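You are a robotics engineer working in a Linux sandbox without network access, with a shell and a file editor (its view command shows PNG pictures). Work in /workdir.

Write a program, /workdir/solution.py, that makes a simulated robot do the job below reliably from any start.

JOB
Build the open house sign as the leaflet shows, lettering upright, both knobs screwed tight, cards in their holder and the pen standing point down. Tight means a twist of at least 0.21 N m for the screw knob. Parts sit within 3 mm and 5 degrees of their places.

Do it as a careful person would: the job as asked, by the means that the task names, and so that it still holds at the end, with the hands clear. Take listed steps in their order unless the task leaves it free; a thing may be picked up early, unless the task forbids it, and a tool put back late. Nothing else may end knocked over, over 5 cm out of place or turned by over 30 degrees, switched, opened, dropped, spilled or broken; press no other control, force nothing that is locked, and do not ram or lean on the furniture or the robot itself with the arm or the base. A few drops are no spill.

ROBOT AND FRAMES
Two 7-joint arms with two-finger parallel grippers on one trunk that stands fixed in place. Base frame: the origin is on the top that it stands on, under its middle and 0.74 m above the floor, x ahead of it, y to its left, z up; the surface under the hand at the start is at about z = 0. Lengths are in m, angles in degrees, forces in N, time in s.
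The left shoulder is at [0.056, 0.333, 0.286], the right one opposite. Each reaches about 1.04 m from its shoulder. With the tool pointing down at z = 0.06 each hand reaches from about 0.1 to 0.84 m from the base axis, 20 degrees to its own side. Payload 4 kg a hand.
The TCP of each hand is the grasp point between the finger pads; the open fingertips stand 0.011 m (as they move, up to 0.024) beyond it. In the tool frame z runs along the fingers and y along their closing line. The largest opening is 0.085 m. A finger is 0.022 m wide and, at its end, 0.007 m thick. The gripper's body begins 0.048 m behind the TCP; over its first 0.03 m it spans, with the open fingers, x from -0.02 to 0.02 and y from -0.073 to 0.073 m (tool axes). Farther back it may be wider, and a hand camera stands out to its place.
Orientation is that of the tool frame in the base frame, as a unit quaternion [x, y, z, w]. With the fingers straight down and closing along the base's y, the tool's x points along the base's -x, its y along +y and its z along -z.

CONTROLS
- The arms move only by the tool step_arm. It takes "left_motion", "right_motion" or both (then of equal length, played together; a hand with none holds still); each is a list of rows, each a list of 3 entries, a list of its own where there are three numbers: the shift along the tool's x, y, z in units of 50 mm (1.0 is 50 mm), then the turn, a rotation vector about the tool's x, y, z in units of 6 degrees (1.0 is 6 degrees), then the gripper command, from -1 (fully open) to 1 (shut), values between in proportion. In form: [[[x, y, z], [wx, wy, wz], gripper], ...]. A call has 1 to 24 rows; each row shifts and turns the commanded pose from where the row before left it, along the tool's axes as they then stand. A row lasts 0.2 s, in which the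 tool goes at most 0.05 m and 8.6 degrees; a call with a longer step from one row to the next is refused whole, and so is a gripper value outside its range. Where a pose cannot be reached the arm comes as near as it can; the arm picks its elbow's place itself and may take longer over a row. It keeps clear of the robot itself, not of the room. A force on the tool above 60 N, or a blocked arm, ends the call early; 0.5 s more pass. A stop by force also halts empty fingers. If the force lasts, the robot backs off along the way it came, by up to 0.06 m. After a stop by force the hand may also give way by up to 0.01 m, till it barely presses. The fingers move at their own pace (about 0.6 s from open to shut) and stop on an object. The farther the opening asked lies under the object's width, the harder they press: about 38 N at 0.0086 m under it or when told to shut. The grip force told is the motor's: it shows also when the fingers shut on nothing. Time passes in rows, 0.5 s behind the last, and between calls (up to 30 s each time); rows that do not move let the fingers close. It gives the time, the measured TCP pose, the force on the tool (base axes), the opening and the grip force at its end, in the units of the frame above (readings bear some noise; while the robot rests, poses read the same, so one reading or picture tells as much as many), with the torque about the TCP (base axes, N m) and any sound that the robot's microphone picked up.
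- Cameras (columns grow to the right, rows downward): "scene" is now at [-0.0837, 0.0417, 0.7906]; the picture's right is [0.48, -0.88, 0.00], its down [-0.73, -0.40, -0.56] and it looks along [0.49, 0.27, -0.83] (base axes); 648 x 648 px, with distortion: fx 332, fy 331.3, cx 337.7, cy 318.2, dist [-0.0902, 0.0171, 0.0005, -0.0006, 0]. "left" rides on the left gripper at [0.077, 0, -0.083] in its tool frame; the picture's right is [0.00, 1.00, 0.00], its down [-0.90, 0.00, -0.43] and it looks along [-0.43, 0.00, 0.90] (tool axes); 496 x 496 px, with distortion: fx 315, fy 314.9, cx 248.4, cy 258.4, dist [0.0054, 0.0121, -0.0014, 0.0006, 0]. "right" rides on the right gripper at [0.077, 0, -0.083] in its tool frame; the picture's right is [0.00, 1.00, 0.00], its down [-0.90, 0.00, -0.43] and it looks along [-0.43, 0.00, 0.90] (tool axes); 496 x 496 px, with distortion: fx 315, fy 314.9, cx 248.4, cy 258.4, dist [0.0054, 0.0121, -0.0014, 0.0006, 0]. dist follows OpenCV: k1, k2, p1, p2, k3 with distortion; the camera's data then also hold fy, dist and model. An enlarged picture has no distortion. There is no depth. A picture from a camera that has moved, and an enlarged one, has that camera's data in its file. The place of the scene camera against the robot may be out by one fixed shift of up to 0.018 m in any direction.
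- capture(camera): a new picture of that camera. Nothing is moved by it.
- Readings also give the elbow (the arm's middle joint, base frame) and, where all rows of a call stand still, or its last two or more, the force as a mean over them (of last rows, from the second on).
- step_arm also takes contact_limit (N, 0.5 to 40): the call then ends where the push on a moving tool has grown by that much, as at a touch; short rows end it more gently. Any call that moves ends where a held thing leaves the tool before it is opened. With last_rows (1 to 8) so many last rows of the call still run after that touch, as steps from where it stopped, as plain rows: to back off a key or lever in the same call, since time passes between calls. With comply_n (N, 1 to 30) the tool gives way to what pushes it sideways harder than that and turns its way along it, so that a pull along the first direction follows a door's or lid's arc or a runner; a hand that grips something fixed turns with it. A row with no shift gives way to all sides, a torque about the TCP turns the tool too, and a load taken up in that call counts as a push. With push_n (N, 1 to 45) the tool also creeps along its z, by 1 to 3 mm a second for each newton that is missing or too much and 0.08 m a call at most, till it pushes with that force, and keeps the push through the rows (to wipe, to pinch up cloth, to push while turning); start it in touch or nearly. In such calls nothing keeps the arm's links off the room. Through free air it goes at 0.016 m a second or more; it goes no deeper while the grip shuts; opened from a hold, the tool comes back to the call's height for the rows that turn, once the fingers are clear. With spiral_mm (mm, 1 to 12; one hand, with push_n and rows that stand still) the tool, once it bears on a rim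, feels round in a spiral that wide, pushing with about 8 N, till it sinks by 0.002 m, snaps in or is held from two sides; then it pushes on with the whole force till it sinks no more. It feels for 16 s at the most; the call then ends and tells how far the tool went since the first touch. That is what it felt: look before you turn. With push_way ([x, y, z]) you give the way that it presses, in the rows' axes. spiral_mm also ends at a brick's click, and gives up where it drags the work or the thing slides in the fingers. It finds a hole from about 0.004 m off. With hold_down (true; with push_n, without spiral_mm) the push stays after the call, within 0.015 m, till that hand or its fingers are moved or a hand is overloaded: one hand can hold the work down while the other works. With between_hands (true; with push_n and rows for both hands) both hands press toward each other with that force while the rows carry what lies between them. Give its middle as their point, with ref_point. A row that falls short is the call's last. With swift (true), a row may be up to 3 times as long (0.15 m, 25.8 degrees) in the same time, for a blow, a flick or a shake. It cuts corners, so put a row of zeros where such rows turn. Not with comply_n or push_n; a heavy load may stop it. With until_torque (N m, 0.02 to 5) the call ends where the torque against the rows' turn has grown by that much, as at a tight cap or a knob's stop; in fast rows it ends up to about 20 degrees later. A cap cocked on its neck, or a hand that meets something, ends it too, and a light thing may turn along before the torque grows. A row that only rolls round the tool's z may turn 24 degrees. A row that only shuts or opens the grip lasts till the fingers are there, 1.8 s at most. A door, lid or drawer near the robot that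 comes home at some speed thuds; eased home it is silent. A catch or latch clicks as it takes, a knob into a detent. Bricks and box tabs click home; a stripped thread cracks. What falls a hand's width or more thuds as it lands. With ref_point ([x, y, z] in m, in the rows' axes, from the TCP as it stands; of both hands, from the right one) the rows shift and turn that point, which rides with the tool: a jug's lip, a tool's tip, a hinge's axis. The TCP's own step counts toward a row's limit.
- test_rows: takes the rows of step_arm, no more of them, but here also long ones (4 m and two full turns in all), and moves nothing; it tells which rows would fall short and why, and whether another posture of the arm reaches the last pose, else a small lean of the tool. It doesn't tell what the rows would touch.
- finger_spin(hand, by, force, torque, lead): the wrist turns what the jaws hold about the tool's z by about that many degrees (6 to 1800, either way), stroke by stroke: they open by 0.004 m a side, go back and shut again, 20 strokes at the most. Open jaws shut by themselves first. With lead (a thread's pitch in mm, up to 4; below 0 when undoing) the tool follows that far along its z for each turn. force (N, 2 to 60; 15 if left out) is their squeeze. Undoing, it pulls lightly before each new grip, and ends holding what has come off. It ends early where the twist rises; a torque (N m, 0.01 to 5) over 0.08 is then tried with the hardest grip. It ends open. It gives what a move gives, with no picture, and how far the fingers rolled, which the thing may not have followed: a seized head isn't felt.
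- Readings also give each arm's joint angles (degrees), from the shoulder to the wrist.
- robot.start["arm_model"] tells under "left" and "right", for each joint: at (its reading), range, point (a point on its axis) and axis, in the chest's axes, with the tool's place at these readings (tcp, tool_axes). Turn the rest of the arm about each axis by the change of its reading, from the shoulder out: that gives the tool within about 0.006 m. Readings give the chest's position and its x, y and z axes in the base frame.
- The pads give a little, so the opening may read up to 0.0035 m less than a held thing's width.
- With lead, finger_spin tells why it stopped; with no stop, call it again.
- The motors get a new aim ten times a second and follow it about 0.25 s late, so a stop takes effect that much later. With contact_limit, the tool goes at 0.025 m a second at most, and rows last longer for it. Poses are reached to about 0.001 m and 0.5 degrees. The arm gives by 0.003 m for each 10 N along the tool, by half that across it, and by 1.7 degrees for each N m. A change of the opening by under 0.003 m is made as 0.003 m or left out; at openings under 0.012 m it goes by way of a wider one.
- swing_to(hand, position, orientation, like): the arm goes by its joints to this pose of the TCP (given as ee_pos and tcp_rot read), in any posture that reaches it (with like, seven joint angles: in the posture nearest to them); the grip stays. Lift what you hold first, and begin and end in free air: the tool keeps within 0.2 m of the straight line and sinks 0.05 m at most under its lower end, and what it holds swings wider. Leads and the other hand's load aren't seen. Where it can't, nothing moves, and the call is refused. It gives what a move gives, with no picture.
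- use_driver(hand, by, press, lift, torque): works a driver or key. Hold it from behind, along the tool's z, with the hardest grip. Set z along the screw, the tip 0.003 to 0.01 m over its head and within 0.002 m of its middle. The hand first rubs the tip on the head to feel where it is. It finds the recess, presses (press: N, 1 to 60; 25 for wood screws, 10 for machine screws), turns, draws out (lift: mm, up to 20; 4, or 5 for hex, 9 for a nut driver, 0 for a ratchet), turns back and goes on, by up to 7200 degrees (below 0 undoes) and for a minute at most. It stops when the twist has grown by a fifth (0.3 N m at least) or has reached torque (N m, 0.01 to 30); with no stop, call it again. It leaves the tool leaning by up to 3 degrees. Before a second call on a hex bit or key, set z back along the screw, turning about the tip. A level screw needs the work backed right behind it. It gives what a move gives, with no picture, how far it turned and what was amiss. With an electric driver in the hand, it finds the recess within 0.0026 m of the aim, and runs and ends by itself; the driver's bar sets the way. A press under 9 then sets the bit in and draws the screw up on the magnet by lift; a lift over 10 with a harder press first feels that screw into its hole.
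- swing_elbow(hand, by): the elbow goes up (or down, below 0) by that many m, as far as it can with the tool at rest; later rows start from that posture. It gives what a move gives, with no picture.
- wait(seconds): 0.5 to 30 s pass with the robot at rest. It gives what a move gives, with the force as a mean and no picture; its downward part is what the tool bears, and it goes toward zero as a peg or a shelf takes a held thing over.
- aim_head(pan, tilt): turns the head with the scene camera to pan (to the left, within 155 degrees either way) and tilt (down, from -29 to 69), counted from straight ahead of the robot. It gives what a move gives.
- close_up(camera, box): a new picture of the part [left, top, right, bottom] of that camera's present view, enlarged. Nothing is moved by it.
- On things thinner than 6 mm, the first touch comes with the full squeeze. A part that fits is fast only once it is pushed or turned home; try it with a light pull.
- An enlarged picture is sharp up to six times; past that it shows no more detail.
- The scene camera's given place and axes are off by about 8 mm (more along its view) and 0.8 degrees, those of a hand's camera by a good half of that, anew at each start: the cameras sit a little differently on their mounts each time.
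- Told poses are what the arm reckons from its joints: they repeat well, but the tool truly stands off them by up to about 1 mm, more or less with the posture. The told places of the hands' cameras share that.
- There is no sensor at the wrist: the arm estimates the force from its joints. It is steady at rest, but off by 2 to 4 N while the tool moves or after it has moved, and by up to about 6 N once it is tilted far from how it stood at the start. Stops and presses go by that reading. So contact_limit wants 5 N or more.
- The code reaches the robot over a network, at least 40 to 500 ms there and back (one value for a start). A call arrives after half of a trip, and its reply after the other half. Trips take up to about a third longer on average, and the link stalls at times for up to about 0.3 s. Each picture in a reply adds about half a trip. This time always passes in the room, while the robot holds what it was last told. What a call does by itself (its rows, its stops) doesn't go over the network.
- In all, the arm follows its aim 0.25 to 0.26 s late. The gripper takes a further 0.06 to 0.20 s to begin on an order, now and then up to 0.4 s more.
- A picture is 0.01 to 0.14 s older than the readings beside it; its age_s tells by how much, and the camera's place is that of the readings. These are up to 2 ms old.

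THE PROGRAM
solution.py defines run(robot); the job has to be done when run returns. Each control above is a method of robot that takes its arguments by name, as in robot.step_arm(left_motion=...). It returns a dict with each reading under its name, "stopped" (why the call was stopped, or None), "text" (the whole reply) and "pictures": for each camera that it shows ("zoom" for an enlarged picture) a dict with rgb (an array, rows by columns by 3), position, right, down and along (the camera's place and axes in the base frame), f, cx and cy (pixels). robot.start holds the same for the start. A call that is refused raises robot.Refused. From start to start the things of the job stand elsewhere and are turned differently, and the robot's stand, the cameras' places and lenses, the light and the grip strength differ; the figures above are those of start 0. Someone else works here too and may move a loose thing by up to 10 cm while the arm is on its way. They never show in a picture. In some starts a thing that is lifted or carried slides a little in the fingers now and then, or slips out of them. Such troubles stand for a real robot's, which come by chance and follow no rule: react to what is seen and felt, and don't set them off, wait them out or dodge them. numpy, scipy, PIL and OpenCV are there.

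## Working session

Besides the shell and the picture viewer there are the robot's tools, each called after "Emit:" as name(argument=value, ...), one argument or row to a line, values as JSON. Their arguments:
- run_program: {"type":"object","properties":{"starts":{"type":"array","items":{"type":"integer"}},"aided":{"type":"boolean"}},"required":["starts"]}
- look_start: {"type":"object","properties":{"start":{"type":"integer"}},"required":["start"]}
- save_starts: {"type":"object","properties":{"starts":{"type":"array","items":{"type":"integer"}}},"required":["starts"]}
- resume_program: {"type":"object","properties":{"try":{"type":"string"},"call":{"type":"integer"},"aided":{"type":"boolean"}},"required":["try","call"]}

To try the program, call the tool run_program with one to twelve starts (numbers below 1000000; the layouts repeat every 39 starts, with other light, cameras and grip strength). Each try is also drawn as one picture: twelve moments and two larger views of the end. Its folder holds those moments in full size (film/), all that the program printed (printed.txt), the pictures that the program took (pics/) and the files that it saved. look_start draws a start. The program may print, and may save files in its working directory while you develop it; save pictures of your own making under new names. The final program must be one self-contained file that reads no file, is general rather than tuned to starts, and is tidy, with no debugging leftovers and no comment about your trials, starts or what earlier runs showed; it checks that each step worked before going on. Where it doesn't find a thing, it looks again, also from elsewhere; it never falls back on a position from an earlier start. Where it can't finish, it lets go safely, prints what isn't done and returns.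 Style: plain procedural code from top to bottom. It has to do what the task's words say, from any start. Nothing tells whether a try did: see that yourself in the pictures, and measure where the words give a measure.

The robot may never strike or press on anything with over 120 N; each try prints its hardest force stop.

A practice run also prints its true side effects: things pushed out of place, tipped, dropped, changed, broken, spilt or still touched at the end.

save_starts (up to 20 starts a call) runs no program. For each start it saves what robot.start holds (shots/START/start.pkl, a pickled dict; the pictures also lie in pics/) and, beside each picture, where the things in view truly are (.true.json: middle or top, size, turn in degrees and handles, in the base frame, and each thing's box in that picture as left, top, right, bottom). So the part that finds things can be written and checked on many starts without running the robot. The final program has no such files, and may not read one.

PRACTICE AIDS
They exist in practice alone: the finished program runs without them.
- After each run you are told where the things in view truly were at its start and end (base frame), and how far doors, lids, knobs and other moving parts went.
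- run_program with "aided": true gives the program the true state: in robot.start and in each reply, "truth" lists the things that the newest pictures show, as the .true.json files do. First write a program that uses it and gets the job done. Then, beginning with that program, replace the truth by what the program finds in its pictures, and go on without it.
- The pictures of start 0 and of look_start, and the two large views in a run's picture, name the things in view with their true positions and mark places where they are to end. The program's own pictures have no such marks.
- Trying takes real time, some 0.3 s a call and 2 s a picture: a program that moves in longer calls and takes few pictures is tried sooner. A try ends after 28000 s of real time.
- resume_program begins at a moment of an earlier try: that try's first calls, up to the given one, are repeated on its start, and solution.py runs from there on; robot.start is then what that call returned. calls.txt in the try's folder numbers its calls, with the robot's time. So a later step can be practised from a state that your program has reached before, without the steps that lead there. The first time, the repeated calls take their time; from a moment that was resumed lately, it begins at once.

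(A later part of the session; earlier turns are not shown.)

```bash
cd /workdir && cat src/i_job.py
```

```text
# ---------------------------------------------------------------- looking closely

LOOSE = ('first knob', 'second knob', 'holder', 'cards')


def camera_over(spot, height, yaw):
    """The tool's pose with the camera looking straight down at a spot."""
    return frame([*spot[:2], height]) @ turn(Z, yaw) @ DOWN @ turn(Z, 90) @ inv(MOUNT)


def view_of(target, distance, yaw, slant=0):
    """An easy, clear pose of the tool from which the camera looks at a point, turned and slanted about as asked."""
    options = grid(steps(-180, 165, 15), steps(-40, 40, 10))
    overhead = camera_over(target + 0.12 * distance * X, target[2] + distance, 0)
    tools = np.array([about(target, turn(Z, a) @ turn(Y, b)) @ overhead for a, b in options])
    costs = strain(tools) + (wrap(options[:, 0] - yaw) / 30) ** 2 + ((options[:, 1] - slant) / 15) ** 2
    costs += 20 * hidden(target + 0.015 * Z, (tools @ MOUNT)[:, :3, 3], obstacles())
    costs[clearance(tools, carried_balls(), obstacles()) < 0.025] = np.inf
    if costs.min() == np.inf:
        raise Trouble('there is no place to look from')
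    return tools[np.argmin(costs)]


def look_from(tool, points=None):
    travel(tool)
    settle()
    return look('left', points)


def look_around(round_number):
    """Pictures of the whole work area in front of the left arm; each round from other places."""
    turn_by, radius = [(0, 0.36), (20, 0.3), (-20, 0.42)][round_number % 3]
    views = []
    for bearing, yaw in ((-50, 90), (3, 180), (50, -90)):
        spot = SHOULDER + apply(turn(Z, bearing + turn_by), (radius + 0.04 * (bearing != 3)) * X)
        views.append(look_from(camera_over(spot, 0.55, yaw + turn_by)))
    return views


def calibrate_hand_camera():
    """Finds the mat, the base and the camera's true place on the hand. Gives the pictures of the whole work area."""
    for round_number in range(3):
        lenses['left'] = dict(error=np.eye(4), doubt=0.005, tint=None)
        things['mat']['pose'] = things['base']['pose'] = None
        views = look_around(round_number)
        if not spot('mat', views, SHOULDER + 0.3 * X, 0.3):
            continue
        lenses['left']['tint'] = mat_tint(views)
        by_tint = [dict(view, image=view['tint'][..., :2].copy(), faint=0.1) for view in views]
        calibrate('left', by_tint, ['mat'], 0.007, 0.03, 0.007)
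        if (spot('base', views, things['mat']['pose'][:3, 3], 0.35)
                and calibrate('left', views, ['mat', 'base'], 0.003, 0.005, 0.003) > 0.6):
            return views
    raise Trouble('the mat and the base were not found')


def calibrate_head_camera():
    """Finds the head camera's true place from the mat and the base, with the arm out of its way.

    Gives its picture of the whole work area, and closer ones of the mat's thirds."""
    thirds = [apply(things['mat']['pose'], grid([-0.14, 0.14], [y - 0.12, y + 0.12], [0, 0.1])) for y in (-0.24, 0, 0.24)]
    for bearing in (90, 70, 50):
        lenses['scene'] = dict(error=np.eye(4), doubt=0.015, tint=None)
        travel(camera_over(SHOULDER + apply(turn(Z, bearing), 0.42 * X), 0.55, bearing - 140))
        settle()
        views = [look('scene', body_points('mat'), 0.12)] + [look('scene', points, 0.03) for points in thirds]
        lenses['scene']['tint'] = mat_tint(views[:1])
        if calibrate_from_afar(views[2]) and calibrate('scene', views, ['mat', 'base'], 0.015, 0.008, 0) > 0.5:
            lenses['scene']['doubt'] = 0.002
            return views
    raise Trouble('the head camera does not show the base')


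def survey():
    """Finds the mat, the base, the cameras' true places, the parts and whatever else stands about."""
    far = calibrate_hand_camera()
    whole, *thirds = calibrate_head_camera()
    for name in list(things)[2:]:
        spot(name, far + [whole], things['mat']['pose'][:3, 3], 0.5)
        note_rack(name)
    near = [look_from(view_of(things['base']['pose'][:3, 3], 0.25, yaw, slant), body_points('base'))
            for yaw, slant in ((-90, -10), (180, -30), (90, 0))]
    for sigma, reach in ((0.006, 0.016), (0.005, 0.008), (0.002, 0.004)):
        calibrate('left', near + far, ['base'], sigma, reach, 0.003)
    calibrate('left', near + far, ['mat', 'base'], 0.002, 0.001, 0.002)
    lenses['left']['doubt'] = 0.0015
    standing = ['base'] + [name for name in things if things[name]['rack']]
    for sigma, reach in ((0.008, 0.006), (0.004, 0.002)):
        calibrate('scene', near + far + thirds, standing, sigma, reach, 0.003)
    for name in list(things)[:1:-1]:
        if things[name]['pose'] is None or name in LOOSE:
            locate(name)
    clutter[:] = find_clutter(far)


def note_rack(name):
    """A part that stands upright and was never moved stands in its rack, if its kind has one."""
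    thing = things[name]
    if thing['kind']['rack'] and not thing['moved'] and thing['pose'] is not None and thing['pose'][2, 2] > 0.9999:
        if len(thing['kind']['bare']) and thing['pose'][:3, 0] @ things['base']['pose'][:3, 0] < 0:
            thing['pose'] = thing['pose'] @ turn(Z, 180)
        thing['rack'] = placed(thing['pose'], thing['kind']['rack'])
        sunk = max(S[2, 3] + half[2] for S, half in thing['rack']) - body_points(name)[:, 2].min()
        thing['homes'] = [make_place(thing['pose'] @ stand, sunk, give=3) for stand in thing['kind']['stands']]


def look_at(name, distance, aside):
    """Goes to where the camera has a good view of a thing, as far as its place is known."""
    at = apply(things[name]['pose'], things[name]['kind']['middle'])
    travel(view_of(at, distance + norm(things[name]['kind']['outline'][1]), heading(at - SHOULDER) + 180 + aside, -25))


def locate(name):
    """Measures a thing from two sides. If it is not where it was thought to be, looks round there, then everywhere."""
    thing, shunned = things[name], []
    move([raised(hand['aim'], 0.1)], pace=0.03)
    for attempt in range(6):
        if thing['pose'] is not None:
            side = 40 * np.sign(wrap(heading(hand['aim'][:3, 0]) - heading(thing['pose'][:3, 3] - SHOULDER)))
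            look_at(name, 0.22, side)
            settle()
            first = look('left', body_points(name), 0.04)
            look_at(name, 0.22, -side)
            if inspect(name, [first]):
                return
            at = apply(thing['pose'], thing['kind']['middle'])
            shunned = [solid(at - 0.03, at + 0.03)] * (attempt in (2, 4))
        if attempt == 0 and thing['pose'] is not None:
            look_at(name, 0.4, 0)
            spot(name, both_views(at[None], 0.25), at, 0.2)
        elif attempt < 5:
            views = look_around(attempt) + [look('scene', body_points('mat'), 0.12)]
            spot(name, views, things['mat']['pose'][:3, 3], 0.55, shunned)
    raise NotFound('the %s was not found' % name)


def both_views(points, margin):
    settle()
    return [look(camera, points, margin) for camera in ('left', 'scene')]


def convincing(found):
    return found['share'] > 0.5 and found['share'] + found['paint'] > 0.85


def inspect(name, earlier=()):
    """Measures a thing with both cameras from where the hand is now. Tells whether it was seen."""
    thing = things[name]
    views = [*earlier, *both_views(body_points(name), 0.012 if thing['sure'] else 0.04)]
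    loose = thing['moved'] or not thing['rack'] or thing['pose'][2, 2] < 0.9999
    found = judge(name, [thing['pose']], views, loose)
    if not thing['sure'] or found['share'] < 0.7 or not convincing(found):
        loose = loose or not convincing(found)
        other = judge(name, candidates(name, views, loose), views, loose)
        found = other if other['score'] > found['score'] + 0.06 * thing['sure'] else found
    thing['sure'] = convincing(found)
    if thing['sure']:
        thing['pose'] = found['pose']
        note_rack(name)
    return thing['sure']


def confirm(name):
    """Checks with the hand's camera that a thing is still where it was measured, and trims that place."""
    thing = things[name]
    settle()
    found = fit_thing(name, thing['pose'], [look('left', body_points(name))], [0.001, 0.001, 0, 0, 0, 1], 0.003)
    thing['sure'] = convincing(found)
    if thing['sure']:
        thing['pose'] = found['pose']
    return thing['sure']


def measure_load(hosts=()):
    """Measures how the part sits in the fingers. Gives the shift and turn by which its hosts look to be off."""
    name, within = hand['load']
    thing = things[name]
    thing['pose'] = hand['aim'] @ within
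    views = both_views(np.vstack([body_points(name), body_points(name) - 0.03 * Z * bool(hosts)]), 0.015)
    check_load()
    tool, sigma = views[0]['told'] @ inv(MOUNT), [0.002, 0.0004, 0.002, 0.4, 2, 0.4]
    thing['pose'] = tool @ within
    found = fit_thing(name, thing['pose'], views, sigma, 0.003, tool, hosts)
    if found['share'] < 0.7:
        pads, pitch = tool @ frame(0.012 * Z), min(np.degrees(0.004 / thing['kind']['outline'][1].max()), 10)
        thing['pose'] = tool @ thing['gripped']
        for slips in (grid([-0.006, 0, 0.006], [0], [0, 0.006, 0.012], [0], [-20, -10, 0, 10, 20], [0]),
                      grid([-0.003, 0, 0.003], [0], [-0.003, 0, 0.003], [0], [-pitch, 0, pitch], [0])):
            guesses = [pads @ nudge(slip) @ inv(pads) @ thing['pose'] for slip in slips]
            thing['pose'] = best_fit(name, guesses, views, sigma, 0.004, tool)['pose']
        other = fit_thing(name, thing['pose'], views, sigma, 0.002, tool, hosts)
        found = other if other['score'] > found['score'] + 0.08 else found
    if hosts:
        slides = [found['pose'] @ frame(slide) for slide in thing['kind']['slides'] if 0 < norm(slide) < 0.013]
        other = fit_thing(name, best_fit(name, slides, views, sigma, 0.002, tool)['pose'], views, sigma, 0.002, tool, hosts)
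        found = other if other['score'] > found['score'] + 0.04 and other['found'] > found['found'] else found
    if found['share'] > 0.4:
        hand['load'] = name, inv(tool) @ found['pose']
    thing['pose'] = tool @ hand['load'][1]
    if found['amiss'] > 0.7:
        raise Trouble('the %s is not where it was' % ' or the '.join(hosts))
    if not hosts:
        return np.eye(4)
    spots = np.array([things[host]['pose'][:3, 3] for host in hosts])
    lines = [each[-1] - each[0] for each in (spots, spots + found['shifts'])]
    return shifted(about(spots.mean(0), turn(Z, heading(lines[1]) - heading(lines[0]))), found['shifts'].mean(0))


# ---------------------------------------------------------------- taking and placing

TWIST, PITCH = 0.29, 1.25  # N m, mm
KNOB_GRIP = 0.033
WIDTH_DOUBT = 0.0035
FEELS = 0.0012 * np.array([0 * X, 0 * X, X, -X, Y, -Y, X + Y, -X - Y, X - Y, Y - X, 2 * X, -2 * X])


def still_held():
    return grip_width() > 0.4 * things[hand['load'][0]]['width']


def check_load():
    if not still_held():
        raise Trouble('the %s has slipped out of the fingers' % hand['load'][0])


def hover_over(name, tool, width):
    """The tool's pose raised until the fingers are well above a part."""
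    lowest = apply(tool, balls_at(width)[:, :3])[:, 2].min()
    return shifted(tool, Z * (body_points(name)[:, 2].max() + 0.028 - lowest))


def approach(name, goals):
    """Goes over a part and measures it from there. Gives the plan for gripping it."""
    onward, seen = goal_costs(name, goals), False
    for _ in range(6):
        plan = plan_move(name, goals, onward)
        clear = backed_off(plan['tool'], plan['start']['way'][-1])
        hover = backed_off(clear, max(hover_over(name, clear, plan['width'])[2, 3] - clear[2, 3], 0) * Z)
        off = offset(inv(hand['aim']) @ hover)
        hand['opening'] = plan['opening']
        if seen and norm(off[:3]) < 0.025 and norm(off[3:]) < 16:
            move([hover])
            return plan
        travel(hover)
        seen = confirm(name) or inspect(name)
        if not seen:
            locate(name)
    raise Trouble('the %s could not be measured' % name)


def take(name, goals):
    """Grips a part and lifts it. Gives the place where it is to go."""
    thing, plan = things[name], approach(name, goals)
    way = [backed_off(plan['tool'], shift) for shift in plan['start']['way']]
    hand['way out'] = way[1:]
    move(way[:0:-1])
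    follow(way[:1], contact_limit=10)
    if norm(hand['aim'][:3, 3] - plan['tool'][:3, 3]) > 0.002:
        raise Trouble('the fingers met something on the way to the ' + name)
    thing.update(width=plan['width'], moved=True, gripped=inv(plan['tool']) @ plan['start']['pose'])
    if not -WIDTH_DOUBT < set_opening(0) - plan['width'] < WIDTH_DOUBT + 0.008 * plan['askew']:
        set_opening(plan['opening'])
        raise Trouble('the %s is not rightly between the fingers' % name)
    hand['load'] = name, thing['gripped']
    move(way[1:], pace=0.015)
    hand['way out'] = []
    return plan['place']


def drag_clear(name, goals):
    """Presses the shut fingers on a part that they cannot get round, and draws it to where it has more room."""
    thing, (tool, shift) = things[name], plan_drag(name, goals)
    planned, hand['opening'] = thing['pose'], 0
    travel(shifted(tool, 0.05 * Z))
    if not (confirm(name) or inspect(name)) or norm(apply(thing['pose'] - planned, thing['kind']['middle'])) > 0.006:
        raise Trouble('the %s is not where it was' % name)
    hand['way out'] = [hand['aim']]
    lower_by_touch()
    follow([shifted(hand['aim'], shift)], pace=0.006, push_n=6, push_way=(-hand['aim'][2, :3]).tolist())
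    thing.update(pose=dragged(name, shift), moved=True, sure=False, drags=thing['drags'] + 1)
    hand['aim'], hand['way out'] = tool_pose(), []
    move([shifted(hand['aim'], 0.06 * Z)], pace=0.02)


def holding_at(pose):
    return pose @ inv(hand['load'][1])


def lower_into(place, seat, feel):
    """Lines the part up just over its seat, aside by feel (in the tool's axes), and lowers it.

    Gives how far short of the seat it stopped; the whole entry if one of its ends was held back."""
    entry, seat = place['entry'], shifted(seat, hand['aim'][:3, :3] @ feel * [1, 1, 0])
    above = holding_at(shifted(seat, (entry + 0.004) * Z))
    height = max(hand['aim'][2, 3], above[2, 3] + 0.002)
    move([raised(hand['aim'], height), raised(above, height), above], pace=0.01)
    settle()
    seat = shifted(seat, np.clip(above[:3, 3] - tool_pose()[:3, 3], -0.002, 0.002) * [1, 1, 0])
    before = hand['load'][1]
    for left in [entry - 0.036, -0.003] if entry > 0.04 else [-0.003]:
        stopped = follow([shifted(seat, left * Z) @ inv(before)], contact_limit=7)
        check_load()
        if len(place['hosts']) > 1 or place['hosts'] and norm((seat - holding_at(seat))[:2, 3]) > 0.025:
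            measure_load()
            if norm(offset(inv(before) @ hand['load'][1])[3:]) > 2.5:
                return entry
        if stopped:
            break
    return (tool_pose() @ before)[2, 3] - seat[2, 3]


def start_on_thread(name, place, seat):
    """Feels the top of the stud, seeks the spot where the knob sinks below that, and gives it a first twist."""
    top = lower_into(place, seat, 0.0045 * Y)
    if abs(top - place['entry']) > 0.004 or not any(lower_into(place, seat, feel) < top - 0.0011 for feel in FEELS):
        raise Trouble('the %s does not catch its stud' % name)
    follow([about(apply(hand['aim'], hand['load'][1][:3, 3]), turn(Z, -20)) @ hand['aim']], push_n=5)
    hand['aim'] = tool_pose()


def lower_by_touch():
    lowest = apply(hand['aim'], balls_at(grip_width())[:, :3])[:, 2].min()
    follow([shifted(hand['aim'], -lowest * Z)], contact_limit=6)


def put(name, place):
    """Carries the part to a place, lines it up and lowers it until it is seated, or has started on its thread."""
    way, entry = place['way'], place['entry']
    travel(holding_at(shifted(place['pose'], way[-1] + 0.015 * Z * (not entry))))
    hand['way out'] = [holding_at(shifted(place['pose'], shift)) for shift in way[1:]]
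    if len(way) > 2:
        move(hand['way out'][:1], pace=0.015)
    for feel, share in zip(FEELS, steps(0.3, 0.6, 0.06)):
        correction, seat = measure_load(place['hosts']), leaning_place(place)
        if seat is None:
            if entry:
                raise Trouble('the %s has slid too far in the fingers' % name)
            return lower_by_touch()
        if place['axial']:
            return start_on_thread(name, place, correction @ seat)
        if lower_into(place, correction @ seat, feel) < np.clip(share * entry, 0.0022, 0.006) or not entry:
            return
        move([raised(hand['aim'], holding_at(shifted(seat, way[1]))[2, 3])], pace=0.015)
    raise Trouble('the %s does not go in' % name)


def release():
    name, within = hand['load']
    things[name].update(pose=tool_pose() @ within, sure=True)
    set_opening(max(things[name]['width'], grip_width()) + RELEASE_PLAY)
    hand['load'] = None


def withdraw(name, way=(0 * Z,)):
    """Takes the open fingers off a part, along a place's way."""
    path = [shifted(hand['aim'], shift) for shift in way]
    top = hover_over(name, path[-1], things[name]['width'])[2, 3]
    hand['way out'] = path + [raised(path[-1], top)]
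    move(hand['way out'], pace=0.02)
    hand['way out'] = []


def set_down(name):
    """Puts the held part back in its rack, or on a free spot."""
    thing = things[name]
    place = place_for_load(thing['homes']) or place_for_load(resting_places(name, thing['kind']['rests']))
    if place is None:
        raise Trouble('the %s cannot be put down as it is held' % name)
    put(name, place)
    release()
    withdraw(name, place['way'])
    inspect(name)


def on_stud(name, goals):
    pose = things[name]['pose']
    offs = [pose[:3, 3] - goal['pose'][:3, 3] for goal in goals if goal['axial']]
    return pose[2, 2] > 0.98 and any(norm(off[:2]) < 0.004 and -0.003 < off[2] < 0.0115 for off in offs)


def screw_tight(name):
    """Grips a knob that stands on its stud from straight above, and turns it until it holds the twist twice running."""
    thing = things[name]
    tools = frame(thing['pose'][:3, 3] + KNOB_GRIP * Z) @ turn(Z, heading(hand['aim'][:3, 0])) @ np.array(ALL_ROUND) @ DOWN
    tool = tools[np.argmin(strain(tools) + norm(tools[:, :3, 0] - hand['aim'][:3, 0]))]
    hand['opening'] = thing['width'] + PICK_PLAY
    if norm(tool[:3, 3] - hand['aim'][:3, 3]) > 0.02:
        travel(hover_over(name, tool, thing['width']))
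    hand['way out'] = [hover_over(name, tool, thing['width'])]
    if follow([tool], contact_limit=10):
        raise Trouble('the fingers met something on the way to the ' + name)
    reached = False
    for _ in range(8):
        spun = hand['robot'].finger_spin(hand='left', by=90 if reached else 1800, force=15, torque=TWIST, lead=PITCH)
        hand['readings'] = spun
        sunk, hand['aim'] = hand['aim'][2, 3] - tool_pose()[2, 3], tool_pose()
        thing['pose'][2, 3] = hand['aim'][2, 3] - KNOB_GRIP
        before, reached = reached, 'torque asked' in (spun['stopped'] or '')
        if before and reached:
            thing['tight'] = True
            return
        if spun['fingers rolled'] > 600 and sunk < 0.0008:
            break
    raise Trouble('the %s does not get tight' % name)


def in_place(name, goals):
    """Whether a part sits at one of the goals, and is tight if it is screwed on."""
    thing, kind, pose = things[name], things[name]['kind'], things[name]['pose']
    for goal in (goal for goal in goals if not goal['cost']):
        for twin in kind['twins']:
            there = goal['pose'] @ twin
            turned = angle(pose[:3, 2], there[:3, 2]) if kind['twins'] is ALL_ROUND else norm(offset(inv(there) @ pose)[3:])
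            if norm(apply(pose, kind['middle']) - apply(there, kind['middle'])) < 0.0028 and turned < 4.5:
                return thing['tight'] or not goal['axial']
    return False


def recover(name):
    """After a trouble: notes a part that is lost or a grasp that failed, and gets the hand back out into free air."""
    settle()
    hand['aim'] = tool_pose()
    thing, grasps = things[name], things[name]['kind']['grasps']
    if hand['load'] and not still_held():
        thing['pose'] = hand['aim'] @ hand['load'][1]
        thing['pose'][2, 3] -= body_points(name)[:, 2].min() - MAT_TOP
        hand['load'], thing['lost'] = None, True
    elif thing['grasp']:
        thing['doubts'] += 3.0 * (norm((grasps - grasps[thing['grasp']]).reshape(-1, 16)) < 0.3)
    thing.update(sure=False, grasp=[])
    ahead = [pose for pose in hand['way out'] if pose[2, 3] > hand['aim'][2, 3]]
    hand['way out'] = []
    if ahead:
        follow([raised(hand['aim'], ahead[0][2, 3])] + ahead[1:], pace=0.015, contact_limit=15)


def find_sign_again():
    """Looks whether the base is still where it was; if not, finds it anew, with all that is built on it."""
    before = things['base']['pose']
    look_at('base', 0.26, 0)
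    views = both_views(body_points('base'), 0.06)
    if fit_thing('base', before, views, [0.0005, 0.0005, 0, 0, 0, 0.2], 0.001)['share'] > 0.55:
        return
    if not spot('base', views, before[:3, 3], 0.12) or calibrate('left', views[:1], ['base'], 0, 0.003, 0.003) < 0.55:
        things['base']['pose'] = before
    for thing in things.values():
        if thing['done']:
            thing['pose'] = things['base']['pose'] @ inv(before) @ thing['pose']


def advance(name, goals):
    """Takes a part one step toward its goals: out of a corner, to a rest, to a goal, or down its stud."""
    if not on_stud(name, goals):
        try:
            place = take(name, goals)
        except NoGrip:
            if things[name]['drags'] == 3:
                raise
            return drag_clear(name, goals)
        put(name, place_for_load([place]) or place)
        release()
        if not place['axial']:
            return withdraw(name, place['way'])
    screw_tight(name)
    withdraw(name)


def bring(name, goals_of, done):
    """Brings a part to one of its goals, by way of rests if need be, until it is seen to be done."""
    last_trouble = None
    for _ in range(12):
        try:
            if hand['load']:
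                set_down(name)
                find_sign_again()
            if not things[name]['sure']:
                locate(name)
            goals = things[name]['goals'] = goals_of(name)
            if done(name, goals):
                return
            advance(name, goals)
            inspect(name)
        except Trouble as trouble:
            recover(name)
            if type(trouble) is type(last_trouble) is not Trouble:
                raise
            print('%s; trying again' % trouble)
            last_trouble = trouble
    raise Trouble('the %s is not in its place' % name)


def give_up():
    """Puts down whatever the hand still holds: properly if it can, else straight down until it touches."""
    name = hand['load'][0]
    try:
        set_down(name)
    except Trouble:
        recover(name)
    if hand['load']:
        lower_by_touch()
        release()


# ---------------------------------------------------------------- the job

ORDER = ['first post', 'second post', 'green strip', 'red panel', 'blue strip', 'rail',
         'first knob', 'second knob', 'holder', 'cards', 'pen']


def goals_for(name):
    """Where a part belongs, going by the parts that are already in the sign."""
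    base = things['base']['pose']
    posts = ('first post', 'second post')
    if name in posts:
        seats = [base @ frame([POST_X, -POST_Y, 0]), base @ frame([POST_X, POST_Y, 0]) @ turn(Z, 180)]
        other = things[posts[name == posts[0]]]['pose']
        return [make_place(seat, 0.018, ['base'], give=2) for seat in seats if norm(seat[:3, 3] - other[:3, 3]) > 0.02]
    tops = [apply(things[post]['pose'], POST_HEIGHT * Z) for post in posts]
    if name.endswith('knob'):
        other = things['second knob' if name == 'first knob' else 'first knob']['pose']
        return [make_place(frame([*top[:2], base[2, 3] + POST_HEIGHT + 0.01]), 0.009, [post], give=2, axial=True)
                for post, top in zip(posts, tops) if norm(top - other[:3, 3]) > 0.03]
    if name == 'pen':
        return [make_place(base @ frame(PEN_HOLE), 0.018, ['base'], give=2)]
    if name in ('holder', 'cards'):
        seat, aside = base @ frame(RECESS), -0.02 * base[:3, 0]
        if name == 'holder':
            leaning = seat @ frame([0.0005, 0, 0.0018]) @ turn(Y, -8)
            return [make_place(pose, 0.007, ['base'], aside, cost, 3) for pose, cost in ((seat, 0), (leaning, 0.5))]
        seat = frame([*apply(things['holder']['pose'], 0.028 * Z)[:2], seat[2, 3] + 0.004], base[:3, :3])
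        return [make_place(seat @ turn(Y, -lean), 0.024, ['holder'], aside, 0.2 * lean ** 2, 3) for lean in (0, 2.5, 5)]
    height = {'green strip': 0, 'red panel': 0.03, 'blue strip': 0.116, 'rail': POST_HEIGHT}[name]
    line = (tops[1] - tops[0]) * np.sign((tops[1] - tops[0]) @ base[:3, 1])
    seat = frame([*np.mean(tops, 0)[:2], base[2, 3] + height]) @ turn(Z, heading(line) - 90)
    return [make_place(seat, STUD_TOP - height, posts, give=1.2 if name == 'red panel' else 2.5)]


def stand_knobs_up():
    """Stands the knobs on their feet while there is still room to get at them from the side."""
    for name in ('first knob', 'second knob'):
        try:
            bring(name, lambda knob: resting_places(knob, UPRIGHT), lambda knob, _: things[knob]['pose'][2, 2] > 0.98)
        except NoGrip:
            print('The %s is left lying until there is more room.' % name)


def build():
    for name in ORDER:
        if not things[name]['done']:
            bring(name, goals_for, in_place)
            things[name]['done'] = True


def run(robot):
    hand.update(robot=robot, readings=robot.start, opening=WIDEST, load=None)
    hand['aim'], hand['way out'] = tool_pose(), []
    for name, kind in make_kit().items():
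        things[name] = dict(kind=kind, pose=None, rack=[], homes=[], goals=[], grasp=[], doubts=0.0, drags=0,
                            sure=False, moved=False, lost=False, tight=False, done=False)
    try:
        park_right_arm()
        move([raised(hand['aim'], 0.42)])
        survey()
        stand_knobs_up()
        build()
    except Trouble as trouble:
        print('Stopped: %s. Not in place: %s.' % (trouble, ', '.join(name for name in ORDER if not things[name]['done'])))
    if hand['load']:
        give_up()
    follow([lifted(hand['aim'], 0.38)], contact_limit=20)
```

```bash
cd /workdir && cat src/h_plan.py && cat src/d_parts.py
```

```text
# ---------------------------------------------------------------- choosing grasps and places

PICK_PLAY, RELEASE_PLAY, REGRASP_COST = 0.013, 0.009, 8.0
DRAGS = (0.025, 0.05, 0.08, 0.12, 0.16)


def make_place(pose, entry=0.0, hosts=(), aside=(0, 0, 0), cost=0.0, give=6.0, axial=False):
    """A pose for a part.

    entry: how deep it sinks into its hosts; aside: a step out from under an overhang; give: how far it may lean
    as it goes in; axial: it is to be screwed on."""
    way = [0 * Z, (entry + (0.03 if axial else 0.014)) * Z]
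    if any(aside):
        way[1:] = (entry + 0.008) * Z, (entry + 0.014) * Z + aside
    return dict(pose=pose, entry=entry, hosts=hosts, way=np.array(way), cost=cost, give=give, axial=axial, go=shifted)


def backed_off(tools, shift):
    """Poses of the tool moved by a shift whose rise is slanted so that it runs along the pads."""
    along = Z - tools[..., 2, 1:2] * tools[..., :3, 1]
    tools = tools.copy()
    tools[..., :3, 3] += shift + shift[2] * (along / along[..., 2:] - Z)
    return tools


def tool_costs(tools, widths, place, play, solids):
    """What it costs to have the hand at these poses, and to come and go there; infinite where it cannot be."""
    costs = 0.7 * (1 - tools[:, 2, 2] ** 2) / tools[:, 2, 2] ** 2 + 6 * tools[:, 2, 1] ** 2
    way = np.vstack([place['way'], place['way'][-1] + 0.1 * Z])
    for shift in way:
        costs += strain(place['go'](tools, shift)) * (1 if shift[2] == 0 else 0.3)
    gaps = np.where(costs < np.inf, 0.04, 0)
    stops = [(way[0], 0)] + [(shift, play) for a, b in zip(way, way[1:])
                             for shift in np.linspace(a, b, 1 + int(np.ceil(norm(b - a) / 0.02)), endpoint=False)]
    for shift, wider in stops:
        live = gaps > 0.001
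        if live.any():
            there = place['go'](tools[live], shift)
            gaps[live] = np.minimum(gaps[live], clearance(there, balls_at(widths[live] + wider), solids))
    return np.where(gaps > 0.001, costs + (np.maximum(0.008 - gaps, 0) / 0.0025) ** 2, np.inf)


def place_costs(name, place, play, grasps, widths):
    """The cost of each grasp with the part at the place, and the tool's pose for it."""
    twins = np.array(things[name]['kind']['twins'])
    tools = place['pose'] @ twins[:, None] @ grasps
    costs = np.full(tools.shape[:2], np.inf)
    fair = (tools[..., 2, 2] < (-0.96 if place['axial'] else -0.45)) & (np.abs(tools[..., 2, 1]) < (0.5 if len(twins) > 2 else 0.8))
    if fair.any():
        widths = np.broadcast_to(widths, fair.shape)[fair]
        costs[fair] = tool_costs(tools[fair], widths, place, play, obstacles(name))
        costs[fair] += norm(tools[fair][:, :3, 0] - hand['aim'][:3, 0]) * 0.4
    if place['axial']:
        costs += 50 * (1 + tools[..., 2, 2]) + 400 * norm(grasps[:, :2, 3])
    best = np.argmin(costs, 0)
    return costs.min(0) + place['cost'], tools[best, np.arange(len(grasps))]


def free_spots(name, count=6):
    """Level spots on or by the mat with room for a part and a hand, away from where the sign is built."""
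    radius = norm(things[name]['kind']['hull'][0][1])
    spots = grid(steps(-0.22, 0.22, 0.01), steps(-0.45, 0.45, 0.01)) + things['mat']['pose'][:2, 3]
    within = over('mat', spots)
    spots = spots[(np.abs(within) > radius + 0.005) & (within > -radius - 0.025)]
    tools = np.array([frame([*at, z + 0.025]) @ DOWN for at, z in zip(spots, floor_at(spots))])
    solids = [(S, half) for S, half in obstacles(name) if S[2, 3] + half[2] > MAT_TOP + 0.001]
    solids.append(solid([-0.065, -0.125, 0], [0.065, 0.125, 0.2], things['base']['pose']))
    room = clearance(tools, np.array([[0, 0, 0.01, radius + 0.005], [0, 0, -0.12, 0.06]]), solids, -1)
    merit = np.minimum(room, 0.02) + 0.01 * (floor_at(spots) > 0) - 0.05 * abs(norm(spots - SHOULDER[:2]) - 0.45)
    chosen = []
    while len(chosen) < count and merit.max() > -0.5:
        chosen.append(spots[np.argmax(merit)])
        merit[norm(spots - chosen[-1]) < 0.08] = -1
    return chosen


def resting_places(name, rests):
    kind, places = things[name]['kind'], []
    for at in free_spots(name):
        for rest in rests:
            yaws = np.arange(0, 360 / len(kind['twins']) if rest[2, 2] > 0.99 else 360, 30.0)
            cost = 2.0 * (over('mat', at) < 0) + 3 * norm(at - things[name]['pose'][:2, 3])
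            places += [make_place(pose, cost=cost) for pose in resting(kind, rest, np.tile(at, (len(yaws), 1)), yaws)]
    return places


def whence(name, goals):
    """The place from which a part is to be taken."""
    thing = things[name]
    near = min(goals, key=lambda goal: norm(goal['pose'][:3, 3] - thing['pose'][:3, 3]))
    if near['hosts'] and norm(near['pose'][:2, 3] - thing['pose'][:2, 3]) < 0.015:
        sunk = max(near['pose'][2, 3] + near['entry'] - thing['pose'][2, 3], 0)
        return dict(make_place(thing['pose'], sunk, aside=(near['way'][-1] - near['way'][1]) * [1, 1, 0]), go=backed_off)
    return dict(make_place(thing['pose'], 0.03), go=backed_off)


def goal_costs(name, goals):
    """The places to which a part may go next, with the cost of each grasp for each; and room for the last grasp chosen."""
    kind = things[name]['kind']
    return dict(places=list(goals), grasp=[],
                costs=[place_costs(name, goal, RELEASE_PLAY, kind['grasps'], kind['widths'])[0] for goal in goals])


def add_rests(name, onward):
    """Adds places to put the part down on its way, with what it costs to get from them to a goal."""
    kind = things[name]['kind']
    rests = things[name]['homes'] + resting_places(name, kind['rests'])
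    if not rests:
        return
    at_rest = np.array([place_costs(name, rest, PICK_PLAY, kind['grasps'], kind['widths'])[0] for rest in rests])
    best = np.min(onward['costs'], 0)
    for _ in range(3):
        by_rest = at_rest + (at_rest + kind['costs'] + best).min(1, keepdims=True) + REGRASP_COST
        best = np.minimum(best, by_rest.min(0))
    onward['places'] += rests
    onward['costs'] += list(by_rest)


def plan_move(name, goals, onward):
    """Chooses a grasp and where to put the part: at a goal, or at a rest from which the goal is in reach.

    onward keeps what has been worked out about the goals and rests from call to call. Where there is no room for
    a square grip, the part is gripped askew, and the fingers turn it as they close."""
    thing, kind = things[name], things[name]['kind']
    grasps = kind['grasps'], kind['widths']
    for skew, tip, wider, farthest in kind['skews']:
        start, openings = whence(name, goals), np.minimum(kind['widths'] + PICK_PLAY + wider, WIDEST)
        askew = turn(Z, skew) @ turn(unit(np.cross(Z, thing['pose'][:3, 2])), tip)
        start['pose'] = about(apply(thing['pose'], kind['middle']), askew) @ thing['pose']
        costs, tools = place_costs(name, start, PICK_PLAY + wider, *grasps)
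        costs += np.where(kind['asides'] < farthest, kind['costs'] + thing['doubts'], np.inf)
        costs[clearance(tools, balls_at(openings), placed(thing['pose'], kind['cores']), -1) < 0.0015] = np.inf
        if np.min(costs + onward['costs']) > 3 * REGRASP_COST and len(onward['places']) == len(goals):
            add_rests(name, onward)
        totals = costs + onward['costs']
        totals[:, onward['grasp']] -= 4
        place, grasp = np.unravel_index(np.argmin(totals), totals.shape)
        if totals[place, grasp] < np.inf:
            onward['grasp'] = thing['grasp'] = [grasp]
            return dict(tool=tools[grasp], width=kind['widths'][grasp], opening=openings[grasp],
                        askew=wider > 0, start=start, place=onward['places'][place], cost=totals[place, grasp])
    raise NoGrip('there is no way to grip the ' + name)


def place_for_load(places):
    """The best of the places for the part as it sits in the hand, with its pose there; None if none will do."""
    name, within = hand['load']
    width = np.array([grip_width()])
    options = [place_costs(name, place, RELEASE_PLAY, inv(within)[None], width) + (place,) for place in places]
    cost, tool, place = min(options, key=lambda option: option[0][0], default=([np.inf], None, None))
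    return dict(place, pose=tool[0] @ within) if cost[0] < np.inf else None


def leaning_place(place):
    """The part's pose at the place, leaning within its give if the hand needs that; None if that is not enough."""
    name, within = hand['load']
    width = np.array([grip_width()] * 5)
    leans = np.array([0, 0.5, -0.5, 1, -1]) * place['give']
    poses = np.array([about(place['pose'][:3, 3], turn(hand['aim'][:3, 1], lean)) @ place['pose'] for lean in leans])
    costs = tool_costs(poses @ inv(within), width, place, RELEASE_PLAY, obstacles(name))
    costs += 8 * (leans / place['give']) ** 2
    return poses[np.argmin(costs)] if costs.min() < np.inf else None


def dragged(name, shift):
    """How a part would lie after being drawn aside."""
    kind = things[name]['kind']
    pose = shifted(things[name]['pose'], shift)
    up = max(np.vstack([pose[:3, :3].T, -pose[:3, :3].T]), key=lambda axis: axis[2])
    if not kind['lumps']:
        pose = about(apply(pose, kind['middle']), turn(unit(np.cross(up, Z)), angle(up, Z))) @ pose
    level = resting(kind, frame(R=pose[:3, :3]), apply(pose, kind['middle'])[None, :2], np.zeros(1))[0]
    prop = None if kind['lumps'] else propped(name, level)
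    return level if prop is None else prop


def plan_drag(name, goals):
    """Chooses a pose in which the shut fingers press on a lying part, and a shift after which it can be gripped.

    Failing that, a shift across its length, which takes it off whatever it leans on."""
    kind, solids, onward = things[name]['kind'], obstacles(name), goal_costs(name, goals)
    add_rests(name, onward)
    box, half = placed(things[name]['pose'], [kind['outline']])[0]
    skin, along = apply(box, skeleton([(np.eye(4), half)], 0.006)) + 0.003 * Z, box[:3, np.argmax(half)]
    shifts = np.array([apply(turn(Z, heading(along) + a), far * X) for a, far in grid(range(0, 360, 15), DRAGS)])
    caught = buried(skin + np.multiply.outer(steps(0, 1, 0.05), shifts)[:, :, None], solids).mean(2)
    shifts, costs = shifts[caught.max(0) < caught[0] + 0.01], []
    for shift in shifts:
        start = dict(make_place(dragged(name, shift), 0.03), go=backed_off)
        picks = place_costs(name, start, PICK_PLAY + 0.012, kind['grasps'], kind['widths'])[0] + kind['costs']
        costs.append(min(np.min(picks + onward['costs']) + 60 * norm(shift), 200 + 20 * abs(unit(shift) @ along) - norm(shift)))
    for shift in shifts[np.argsort(costs)][:30 * (np.ptp(skin[:, 2]) < 0.07)]:
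        spots = box[:2, 3] + np.outer([0, 0.6 * np.sign(shift @ along)], half.max() * along[:2])
        tools = np.array([frame([*spot, top]) @ yaw @ turn(Y, lean) @ DOWN @ frame([np.sign(lean) * 0.011, 0, -fingertip(0)])
                          for spot, top in zip(spots, heights(spots, [(box, half)]))
                          for yaw in ALL_ROUND for lean in (0, -20, 20, -40, 40)])
        efforts = 30 * norm(tools[:, :2, 3] - spots[0]) + sum(
            tool_costs(shifted(tools, share * shift), np.zeros(len(tools)), make_place(box), 0, solids) for share in (0, 0.5, 1))
        if efforts.min() < np.inf:
            return tools[np.argmin(efforts)], shift
    raise NoGrip('there is no way to grip the ' + name)

# ---------------------------------------------------------------- the parts of the kit
# Each part's frame has z up and y along the sign, as the part stands in the finished sign.

MAT_TOP, ROOM_ROUND_MAT = 0.008, 0.225
POST_X, POST_Y, POST_HEIGHT, STUD_TOP = 0.035, 0.098, 0.148, 0.167
RECESS, PEN_HOLE = (-0.03, 0.04, -0.007), (-0.03, -0.075, -0.018)
KNOB_SHAPE = [(0.0109, 0), (0.0109, 0.0124), (0.0147, 0.016), (0.0147, 0.028), (0.0102, 0.0344), (0.005, 0.0369)]
PEN_SHAPE = [(0.0035, 0), (0.0055, 0.003), (0.0055, 0.028), (0.0055, 0.12), (0.004, 0.128)]
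UPRIGHT, ON_FACE, ON_END = [np.eye(4)], [turn(Y, 90)], [turn(X, 90)]
HALF_TURNS = [np.eye(4), turn(Z, 180)]
ALL_ROUND = [turn(Z, a) for a in range(0, 360, 15)]
SKEWS = [0, 7, -7, 15, -15, 24, -24, 34, -34, 45, -45]
BLOCK_SKEWS = [(a, 0, 0.0007 * abs(a), 0.035 - 0.0005 * abs(a) if a else 1) for a in SKEWS]


def grid(*axes):
    return np.stack(np.meshgrid(*axes, indexing='ij'), -1).reshape(-1, len(axes))


def steps(first, last, step):
    return np.linspace(first, last, int(np.ceil((last - first) / step - 1e-6)) + 1)


def skeleton(solids, spacing):
    """Points along the edges of solids."""
    points = []
    for S, half in solids:
        inner = grid(*(steps(-h, h, spacing) for h in half))
        points.append(apply(S, inner[(np.abs(inner) > half - 1e-9).sum(1) >= 2]))
    return np.vstack(points)


def face_points(S, half):
    """Points well within the faces of a solid."""
    shares = grid(*[[-1, -0.7, -0.25, 0.25, 0.7, 1]] * 3)
    return apply(S, shares[(np.abs(shares) == 1).sum(1) == 1] * half)


def ways_to_grip(lo, hi, axis, points, leans, enough, seats=((0, 0, 0),)):
    """Tool poses that close across one axis of the box lo..hi, with one of its points at one of the tool's seats.

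    Gives the poses, their widths, and their pad areas on the box as a share of what is enough."""
    lo, hi, across = np.array(lo), np.array(hi), np.eye(3)[axis]
    way = -Z if axis < 2 else X
    square = frame(R=np.c_[np.cross(across, way), across, way])
    attitudes = [turn(across, a) @ square @ flip @ inv(frame(seat)) for a in leans for flip in HALF_TURNS for seat in seats]
    poses = np.array([shifted(T, p + across * ((lo + hi) / 2 - p)) for p in points for T in attitudes])
    width = hi[axis] - lo[axis]
    pad = grid(steps(-0.01, 0.01, 0.002), [0], fingertip(width) - steps(0.001, 0.037, 0.002))
    spots = pad @ poses[:, :3, :3].transpose(0, 2, 1) + poses[:, None, :3, 3]
    hold = ((spots > lo) & (spots < hi)).all(2).sum(1) * 4e-6 / enough
    return poses[hold > 0.6], np.full((hold > 0.6).sum(), width), hold[hold > 0.6]


def make_kind(colour, hull, edges=None, cores=None, outline=None, grips=(), **more):
    """All that is known of a kind of part.

    hull: boxes that hold it, the main one first; cores: boxes within it; outline: the box that it looks like;
    twins: turns that leave it the same; lookalikes: turns that leave its outline nearly the same;
    lies: how it may be found; rests: how it may be put down; rack: the boxes of the rack that it comes in;
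    stands: how it may be put in that rack; bare: spots between its letters that would be on letters upside down;
    groove: rows of spots beside, in and beside it; marks: spots of another colour;
    lumps: its convex pieces; bias: how much upright poses are favoured;
    mouth: the edges by which other parts are lined up with it; sharpness: the share of its edges that can show;
    slides: shifts after which some of its edges lie on others;
    skews: how far closing fingers may turn and tip it, how much wider they open for that, how far off its middle."""
    hull = [solid(*box) for box in hull]
    kind = dict(colour=colour, hull=hull, middle=hull[0][0][:3, 3], skin=skeleton(hull, 0.016),
                cores=hull if cores is None else [solid(*box) for box in cores],
                outline=solid(*outline) if outline else hull[0],
                edges=np.vstack(edges or [box_edges(S[:3, 3] - half, S[:3, 3] + half) for S, half in hull]),
                twins=UPRIGHT, lookalikes=UPRIGHT, lies=UPRIGHT, rests=[], rack=[], marks=[], lumps=[],
                stands=UPRIGHT, bare=[], groove=[], bias=0.0, sharpness=1.0, skews=[(0, 0, 0, 1)])
    half = kind['outline'][1]
    slides = np.outer(np.arange(0.004, max(0.45 * half.max(), 0.007), 0.004), np.eye(3)[np.argmax(half)])
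    kind.update({'mouth': kind['edges'], 'slides': [0 * X, *slides, *-slides], **more})
    kind['paint'] = [(colour, face_points(*kind['outline']))] + kind['marks']
    if grips:
        poses, widths, holds = (np.concatenate(each) for each in zip(*(ways_to_grip(*grip) for grip in grips)))
        fits = clearance(poses, balls_at(widths + 0.007), hull, -1) > 0.002
        poses, widths, holds = poses[fits], widths[fits], holds[fits]
        sights = (kind['skin'] - (poses @ MOUNT)[:, None, :3, 3]) @ (poses @ MOUNT)[:, :3, :3]
        unseen = (sights[..., 1] < -0.77 * sights[..., 2]).any(1)
        aside = norm((poses[:, :3, 3] + 0.006 * poses[:, :3, 2] - kind['middle'])[:, :2])
        kind.update(grasps=poses, widths=widths, asides=aside,
                    costs=12 * np.maximum(1 - holds, 0) ** 2 + 1.5 * unseen + (aside / 0.035) ** 2)
    return kind


def base_kind():
    body = [-0.065, -0.125, -0.026], [0.065, 0.125, 0]
    holes = [rectangle(POST_X, y, 0.0073, 0.0073) for y in (-POST_Y, POST_Y)]
    holes += [circle(*PEN_HOLE[:2], 0.006), rectangle(*RECESS[:2], 0.014, 0.051)]
    (near, right), _, (far, left), _ = holes[-1]
    cores = [(body[0], [0.065, 0.125, RECESS[2]]), (body[0], [near, 0.125, 0]), (body[0], [0.065, right, 0]),
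             ([far, -0.125, -0.026], body[1]), ([-0.065, left, -0.026], body[1])]
    return make_kind('walnut', [body], [box_edges(*body)] + [rim_edges(hole, 0) for hole in holes], cores,
                     lookalikes=HALF_TURNS)


def leaflet_kind():
    kind = make_kind('white', [([-0.001, -0.21, 0], [0.001, 0.21, 0.31])], lies=[turn(Y, 31)])
    prop = solid([-0.001, -0.21, -0.27], [0.001, 0.21, 0], frame([0, 0, 0.31]) @ turn(Y, -38))
    kind['hull'] = kind['hull'] + [prop]
    kind['skin'] = skeleton(kind['hull'], 0.05)
    return kind


def post_kind():
    body = [-0.01, -0.01, 0], [0.01, 0.01, POST_HEIGHT]
    tenon = [-0.007, -0.007, -0.018], [0.007, 0.007, 0]
    stud = [-0.004, -0.004, POST_HEIGHT], [0.004, 0.004, STUD_TOP]
    box = box_edges(*body)
    notched = (box[:, [1, 2, 4, 5]] == [0.01, POST_HEIGHT] * 2).all(1)
    notch = [(-0.01, 0.01), (-0.005, 0.01), (-0.005, 0.004), (0.005, 0.004), (0.005, 0.01), (0.01, 0.01)]
    edges = np.vstack([
        box[~notched], rim_edges(notch, POST_HEIGHT)[:-1], box_edges([-0.007, -0.007, -0.016], tenon[1]),
        unpainted(lathe_edges([(0.004, POST_HEIGHT), (0.004, STUD_TOP - 0.002), (0.003, STUD_TOP)], [2], 16)),
        [np.r_[x, 0.01, 0, x, 0.01, POST_HEIGHT - 0.01, Y, Y, 0, 0] for x in (-0.0036, 0.0036)]])
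    points = grid([0], [0], [0.13, 0.115, 0.1, 0.085])
    whole_pads = range(-90, 91, 15), 5e-4
    pad_ends = [-90, -75, -60, -45, -35, 35, 45, 60, 75, 90], 3.5e-4, np.outer([0.018, 0.0235], Z)
    return make_kind('white', [body, tenon, stud], [edges],
                     [body, ([-0.0028, -0.0028, POST_HEIGHT], [0.0028, 0.0028, STUD_TOP - 0.0005])],
                     grips=[(*body, axis, points, *ways) for axis in (0, 1) for ways in (whole_pads, pad_ends)],
                     lookalikes=ALL_ROUND[::2], lies=[frame(0.002 * Z)] + ON_FACE, rests=ON_FACE,
                     groove=[grid([-0.0072, 0, 0.0072], [0.01], steps(0.02, 0.13, 0.01)),
                             grid([-0.0075, 0, 0.0075], [0.007, 0.008, 0.009], [POST_HEIGHT])],
                     stands=ALL_ROUND[::6], mouth=edges[edges[:, [2, 5]].min(1) >= POST_HEIGHT],
                     rack=[solid([-0.014, -0.014, -0.018], [0.014, 0.014, 0])])


def panel_kind(colour, height, sunk, bare):
    """A panel goes in by its faces. One that has fallen flat is taken by its edges and stood on end in its rack."""
    body = [-0.003, -0.093, 0], [0.003, 0.093, height]
    points = grid([0], steps(-0.024, 0.024, 0.006), height + steps(-0.006, 0.015, 0.003))
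    along, steep = steps(-0.072, 0.072, 0.024), np.array([-54, -45, -36, 0, 36, 45, 54])
    grips = [(*body, 0, points, range(-24, 25, 3), 4e-4),
             (*body, 0, grid([0], along, height + np.array([0.002, 0.008, 0.011])), steep, 3e-4),
             (*body, 0, grid([0], along, [-0.002, -0.008, -0.011]), 180 + steep, 3e-4)]
    if height < WIDEST:
        corners = grid([-0.011, 0.011], [0], [fingertip(height)])
        grips.append((*body, 2, grid([-0.001, 0.001], along, [0]), [*steep, *180 + steep], 1.6e-5, corners))
    on_end = [frame([0, y, 0.093]) @ turn(X, tip) @ facing @ frame(-height / 2 * Z)
              for y in (-0.05, 0, 0.05) for tip in (90, -90) for facing in HALF_TURNS]
    front = np.c_[np.full(len(bare), -0.003), np.array(bare) / 1000]
    return make_kind(colour, [body], grips=grips, lies=UPRIGHT + ON_FACE + ON_END, stands=HALF_TURNS + on_end,
                     rests=[turn(Y, 90), turn(Y, -90)], lookalikes=[turn(Y, a) for a in (0, -25, 25, -50, 50)],
                     bare=np.vstack([front, front * [-1, -1, 1]]), rack=[solid([-0.011, -0.1, 0], [0.011, 0.1, sunk])])


def rail_kind():
    body = [-0.011, -0.118, 0], [0.011, 0.118, 0.01]
    holes = [rim_edges(circle(0, y, 0.0049), 0.01) for y in (-POST_Y, POST_Y)]
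    points = grid([0], [-0.09, -0.06, *steps(-0.024, 0.024, 0.006), 0.06, 0.09], steps(0.006, 0.027, 0.003))
    return make_kind('white', [body], [box_edges(*body)] + holes,
                     grips=[(*body, 0, points, range(-24, 1, 6), 2.2e-4)], twins=HALF_TURNS,
                     lies=[frame(0.012 * Z)] + UPRIGHT, rests=UPRIGHT, lookalikes=[np.eye(4), turn(Y, 90)],
                     rack=[solid([-0.021, y - 0.006, -0.012], [0.021, y + 0.006, 0]) for y in (-0.059, 0.059)])


def knob_kind():
    band = [-0.015, -0.0025, 0.0155], [0.015, 0.0025, 0.0285]
    seats = grid([-0.005, 0, 0.005], [0], [0.005, 0.009, 0.013, 0.017])
    rings = [np.c_[circle(0, 0, r, 12), np.full(12, z)] for r, z in KNOB_SHAPE]
    return make_kind('brass', [([-0.015, -0.015, 0], [0.015, 0.015, 0.0373])], [lathe_edges(KNOB_SHAPE, [0])],
                     [([-0.0075, -0.0075, 0], [0.0075, 0.0075, 0.034]), ([-0.01, -0.01, 0.016], [0.01, 0.01, 0.028])],
                     ([-0.0105, -0.0105, 0.005], [0.0105, 0.0105, 0.033]),
                     [(*band, 0, [0.022 * Z], steps(-180, 0, 7.5), 5.5e-5, seats),
                      ([-0.004, -0.004, 0], [0.004, 0.004, 0.037], 2, [0 * Z], [0], 9e-5, seats)],
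                     twins=ALL_ROUND, rests=UPRIGHT + ON_END, sharpness=0.75,
                     lumps=[np.vstack(rings[:2]), np.vstack(rings[1:])],
                     skews=[(a, tip, 0.0001 * np.hypot(a, tip), 1) for tip in (0, 20, -20) for a in SKEWS])


def block_grips(body):
    """Grips by the faces from above or below, and by the upper and lower edge for a block that lies on a face."""
    height, along = body[1][2], steps(-0.048, 0.048, 0.008)
    off_face = np.outer([-1, 1], body[1][0] + np.array([0.004, 0.009, 0.011, 0.013])).ravel()
    return [(*body, 0, grid([0], along, steps(height - 0.021, height + 0.009, 0.005)), steps(-75, 0, 7.5), 3.5e-4),
            (*body, 0, grid([0], along[::2], [-0.003, 0.005]), [-150, -135, -120], 3.5e-4),
            (*body, 2, grid(off_face, along, [0]), [-45, -30, 0, 30, 45, 135, 150, 180, 210, 225], 1.7e-4)]


def holder_kind():
    body = [-0.013, -0.05, 0], [0.013, 0.05, 0.028]
    return make_kind('black', [body], [box_edges(*body), rim_edges(rectangle(0, 0, 0.0081, 0.046), 0.028)],
                     grips=block_grips(body), bias=0.1, skews=BLOCK_SKEWS, twins=HALF_TURNS,
                     slides=grid([0, -0.005, 0.005], [0, -0.005, 0.005], [0]), sharpness=0.9,
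                     lies=UPRIGHT + ON_END, rests=UPRIGHT + ON_END,
                     lookalikes=[turn(Y, a) for a in (0, -12, 12, -25, 25, 90, 180, 270)])


def cards_kind():
    body = [-0.007, -0.0445, 0], [0.007, 0.0445, 0.051]
    stripe = [np.r_[side * 0.007, -0.0445, 0.047, side * 0.007, 0.0445, 0.047, side * X, side * X, 0, 0]
              for side in (-1, 1)]
    return make_kind('white or teal', [body], [box_edges(*body), stripe], grips=block_grips(body), twins=HALF_TURNS,
                     skews=BLOCK_SKEWS, lies=UPRIGHT + ON_FACE + ON_END, rests=UPRIGHT + ON_FACE + ON_END,
                     lookalikes=[np.eye(4), turn(Y, 10), turn(Y, -10), turn(X, 180)],
                     marks=[('teal', grid([-0.007, 0.007], steps(-0.04, 0.04, 0.01), [0.049]))])


def pen_kind():
    barrel = [-0.0055, -0.002, 0.03], [0.0055, 0.002, 0.118]
    return make_kind('teal', [([-0.0055, -0.0055, 0], [0.0055, 0.0055, 0.128])],
                     [unpainted(lathe_edges(PEN_SHAPE[:3], [], 24)), lathe_edges(PEN_SHAPE[2:], [2], 24)],
                     [([-0.0038, -0.0038, 0.003], [0.0038, 0.0038, 0.12])],
                     ([-0.004, -0.004, 0.028], [0.004, 0.004, 0.126]),
                     [(*barrel, 0, grid([0], [0], [0.095, 0.11]), steps(-90, 0, 7.5), 9e-5,
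                       grid([0], [0], [0.006, 0.014])),
                      (*barrel, 0, grid([0], [0], [0.065, 0.08, 0.095]), [-90, -55, -45, -35], 4e-5,
                       grid([-0.008, 0, 0.008], [0], [0.0205, 0.022]))],
                     twins=ALL_ROUND, lies=UPRIGHT + ON_END, rests=ON_END, lookalikes=[np.eye(4), turn(X, 180)],
                     rack=[solid([-0.012, -0.012, 0], [0.012, 0.012, 0.022])])


def make_kit():
    """The things of the job, in the order in which they are looked for."""
    post, knob = post_kind(), knob_kind()
    red = panel_kind('red', 0.086, 0.03, [(-62, 60), (-61, 43), (-43, 43), (5, 59)])
    green = panel_kind('green', 0.03, 0.013, [(-49, 20), (-40, 9), (-4, 15), (-3, 10), (-3, 20), (29, 9), (60, 11)])
    blue = panel_kind('blue', 0.03, 0.013, [(-58, 18), (-54, 10), (-39, 10), (-27, 15), (-24, 20), (-9, 11), (-9, 16)])
    return {'mat': make_kind('grey', [([-0.14, -0.36, 0], [0.14, 0.36, MAT_TOP])]), 'base': base_kind(),
            'leaflet': leaflet_kind(), 'red panel': red, 'green strip': green, 'blue strip': blue,
            'pen': pen_kind(), 'rail': rail_kind(), 'first post': post, 'second post': post,
            'first knob': knob, 'second knob': knob, 'holder': holder_kind(), 'cards': cards_kind()}
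```

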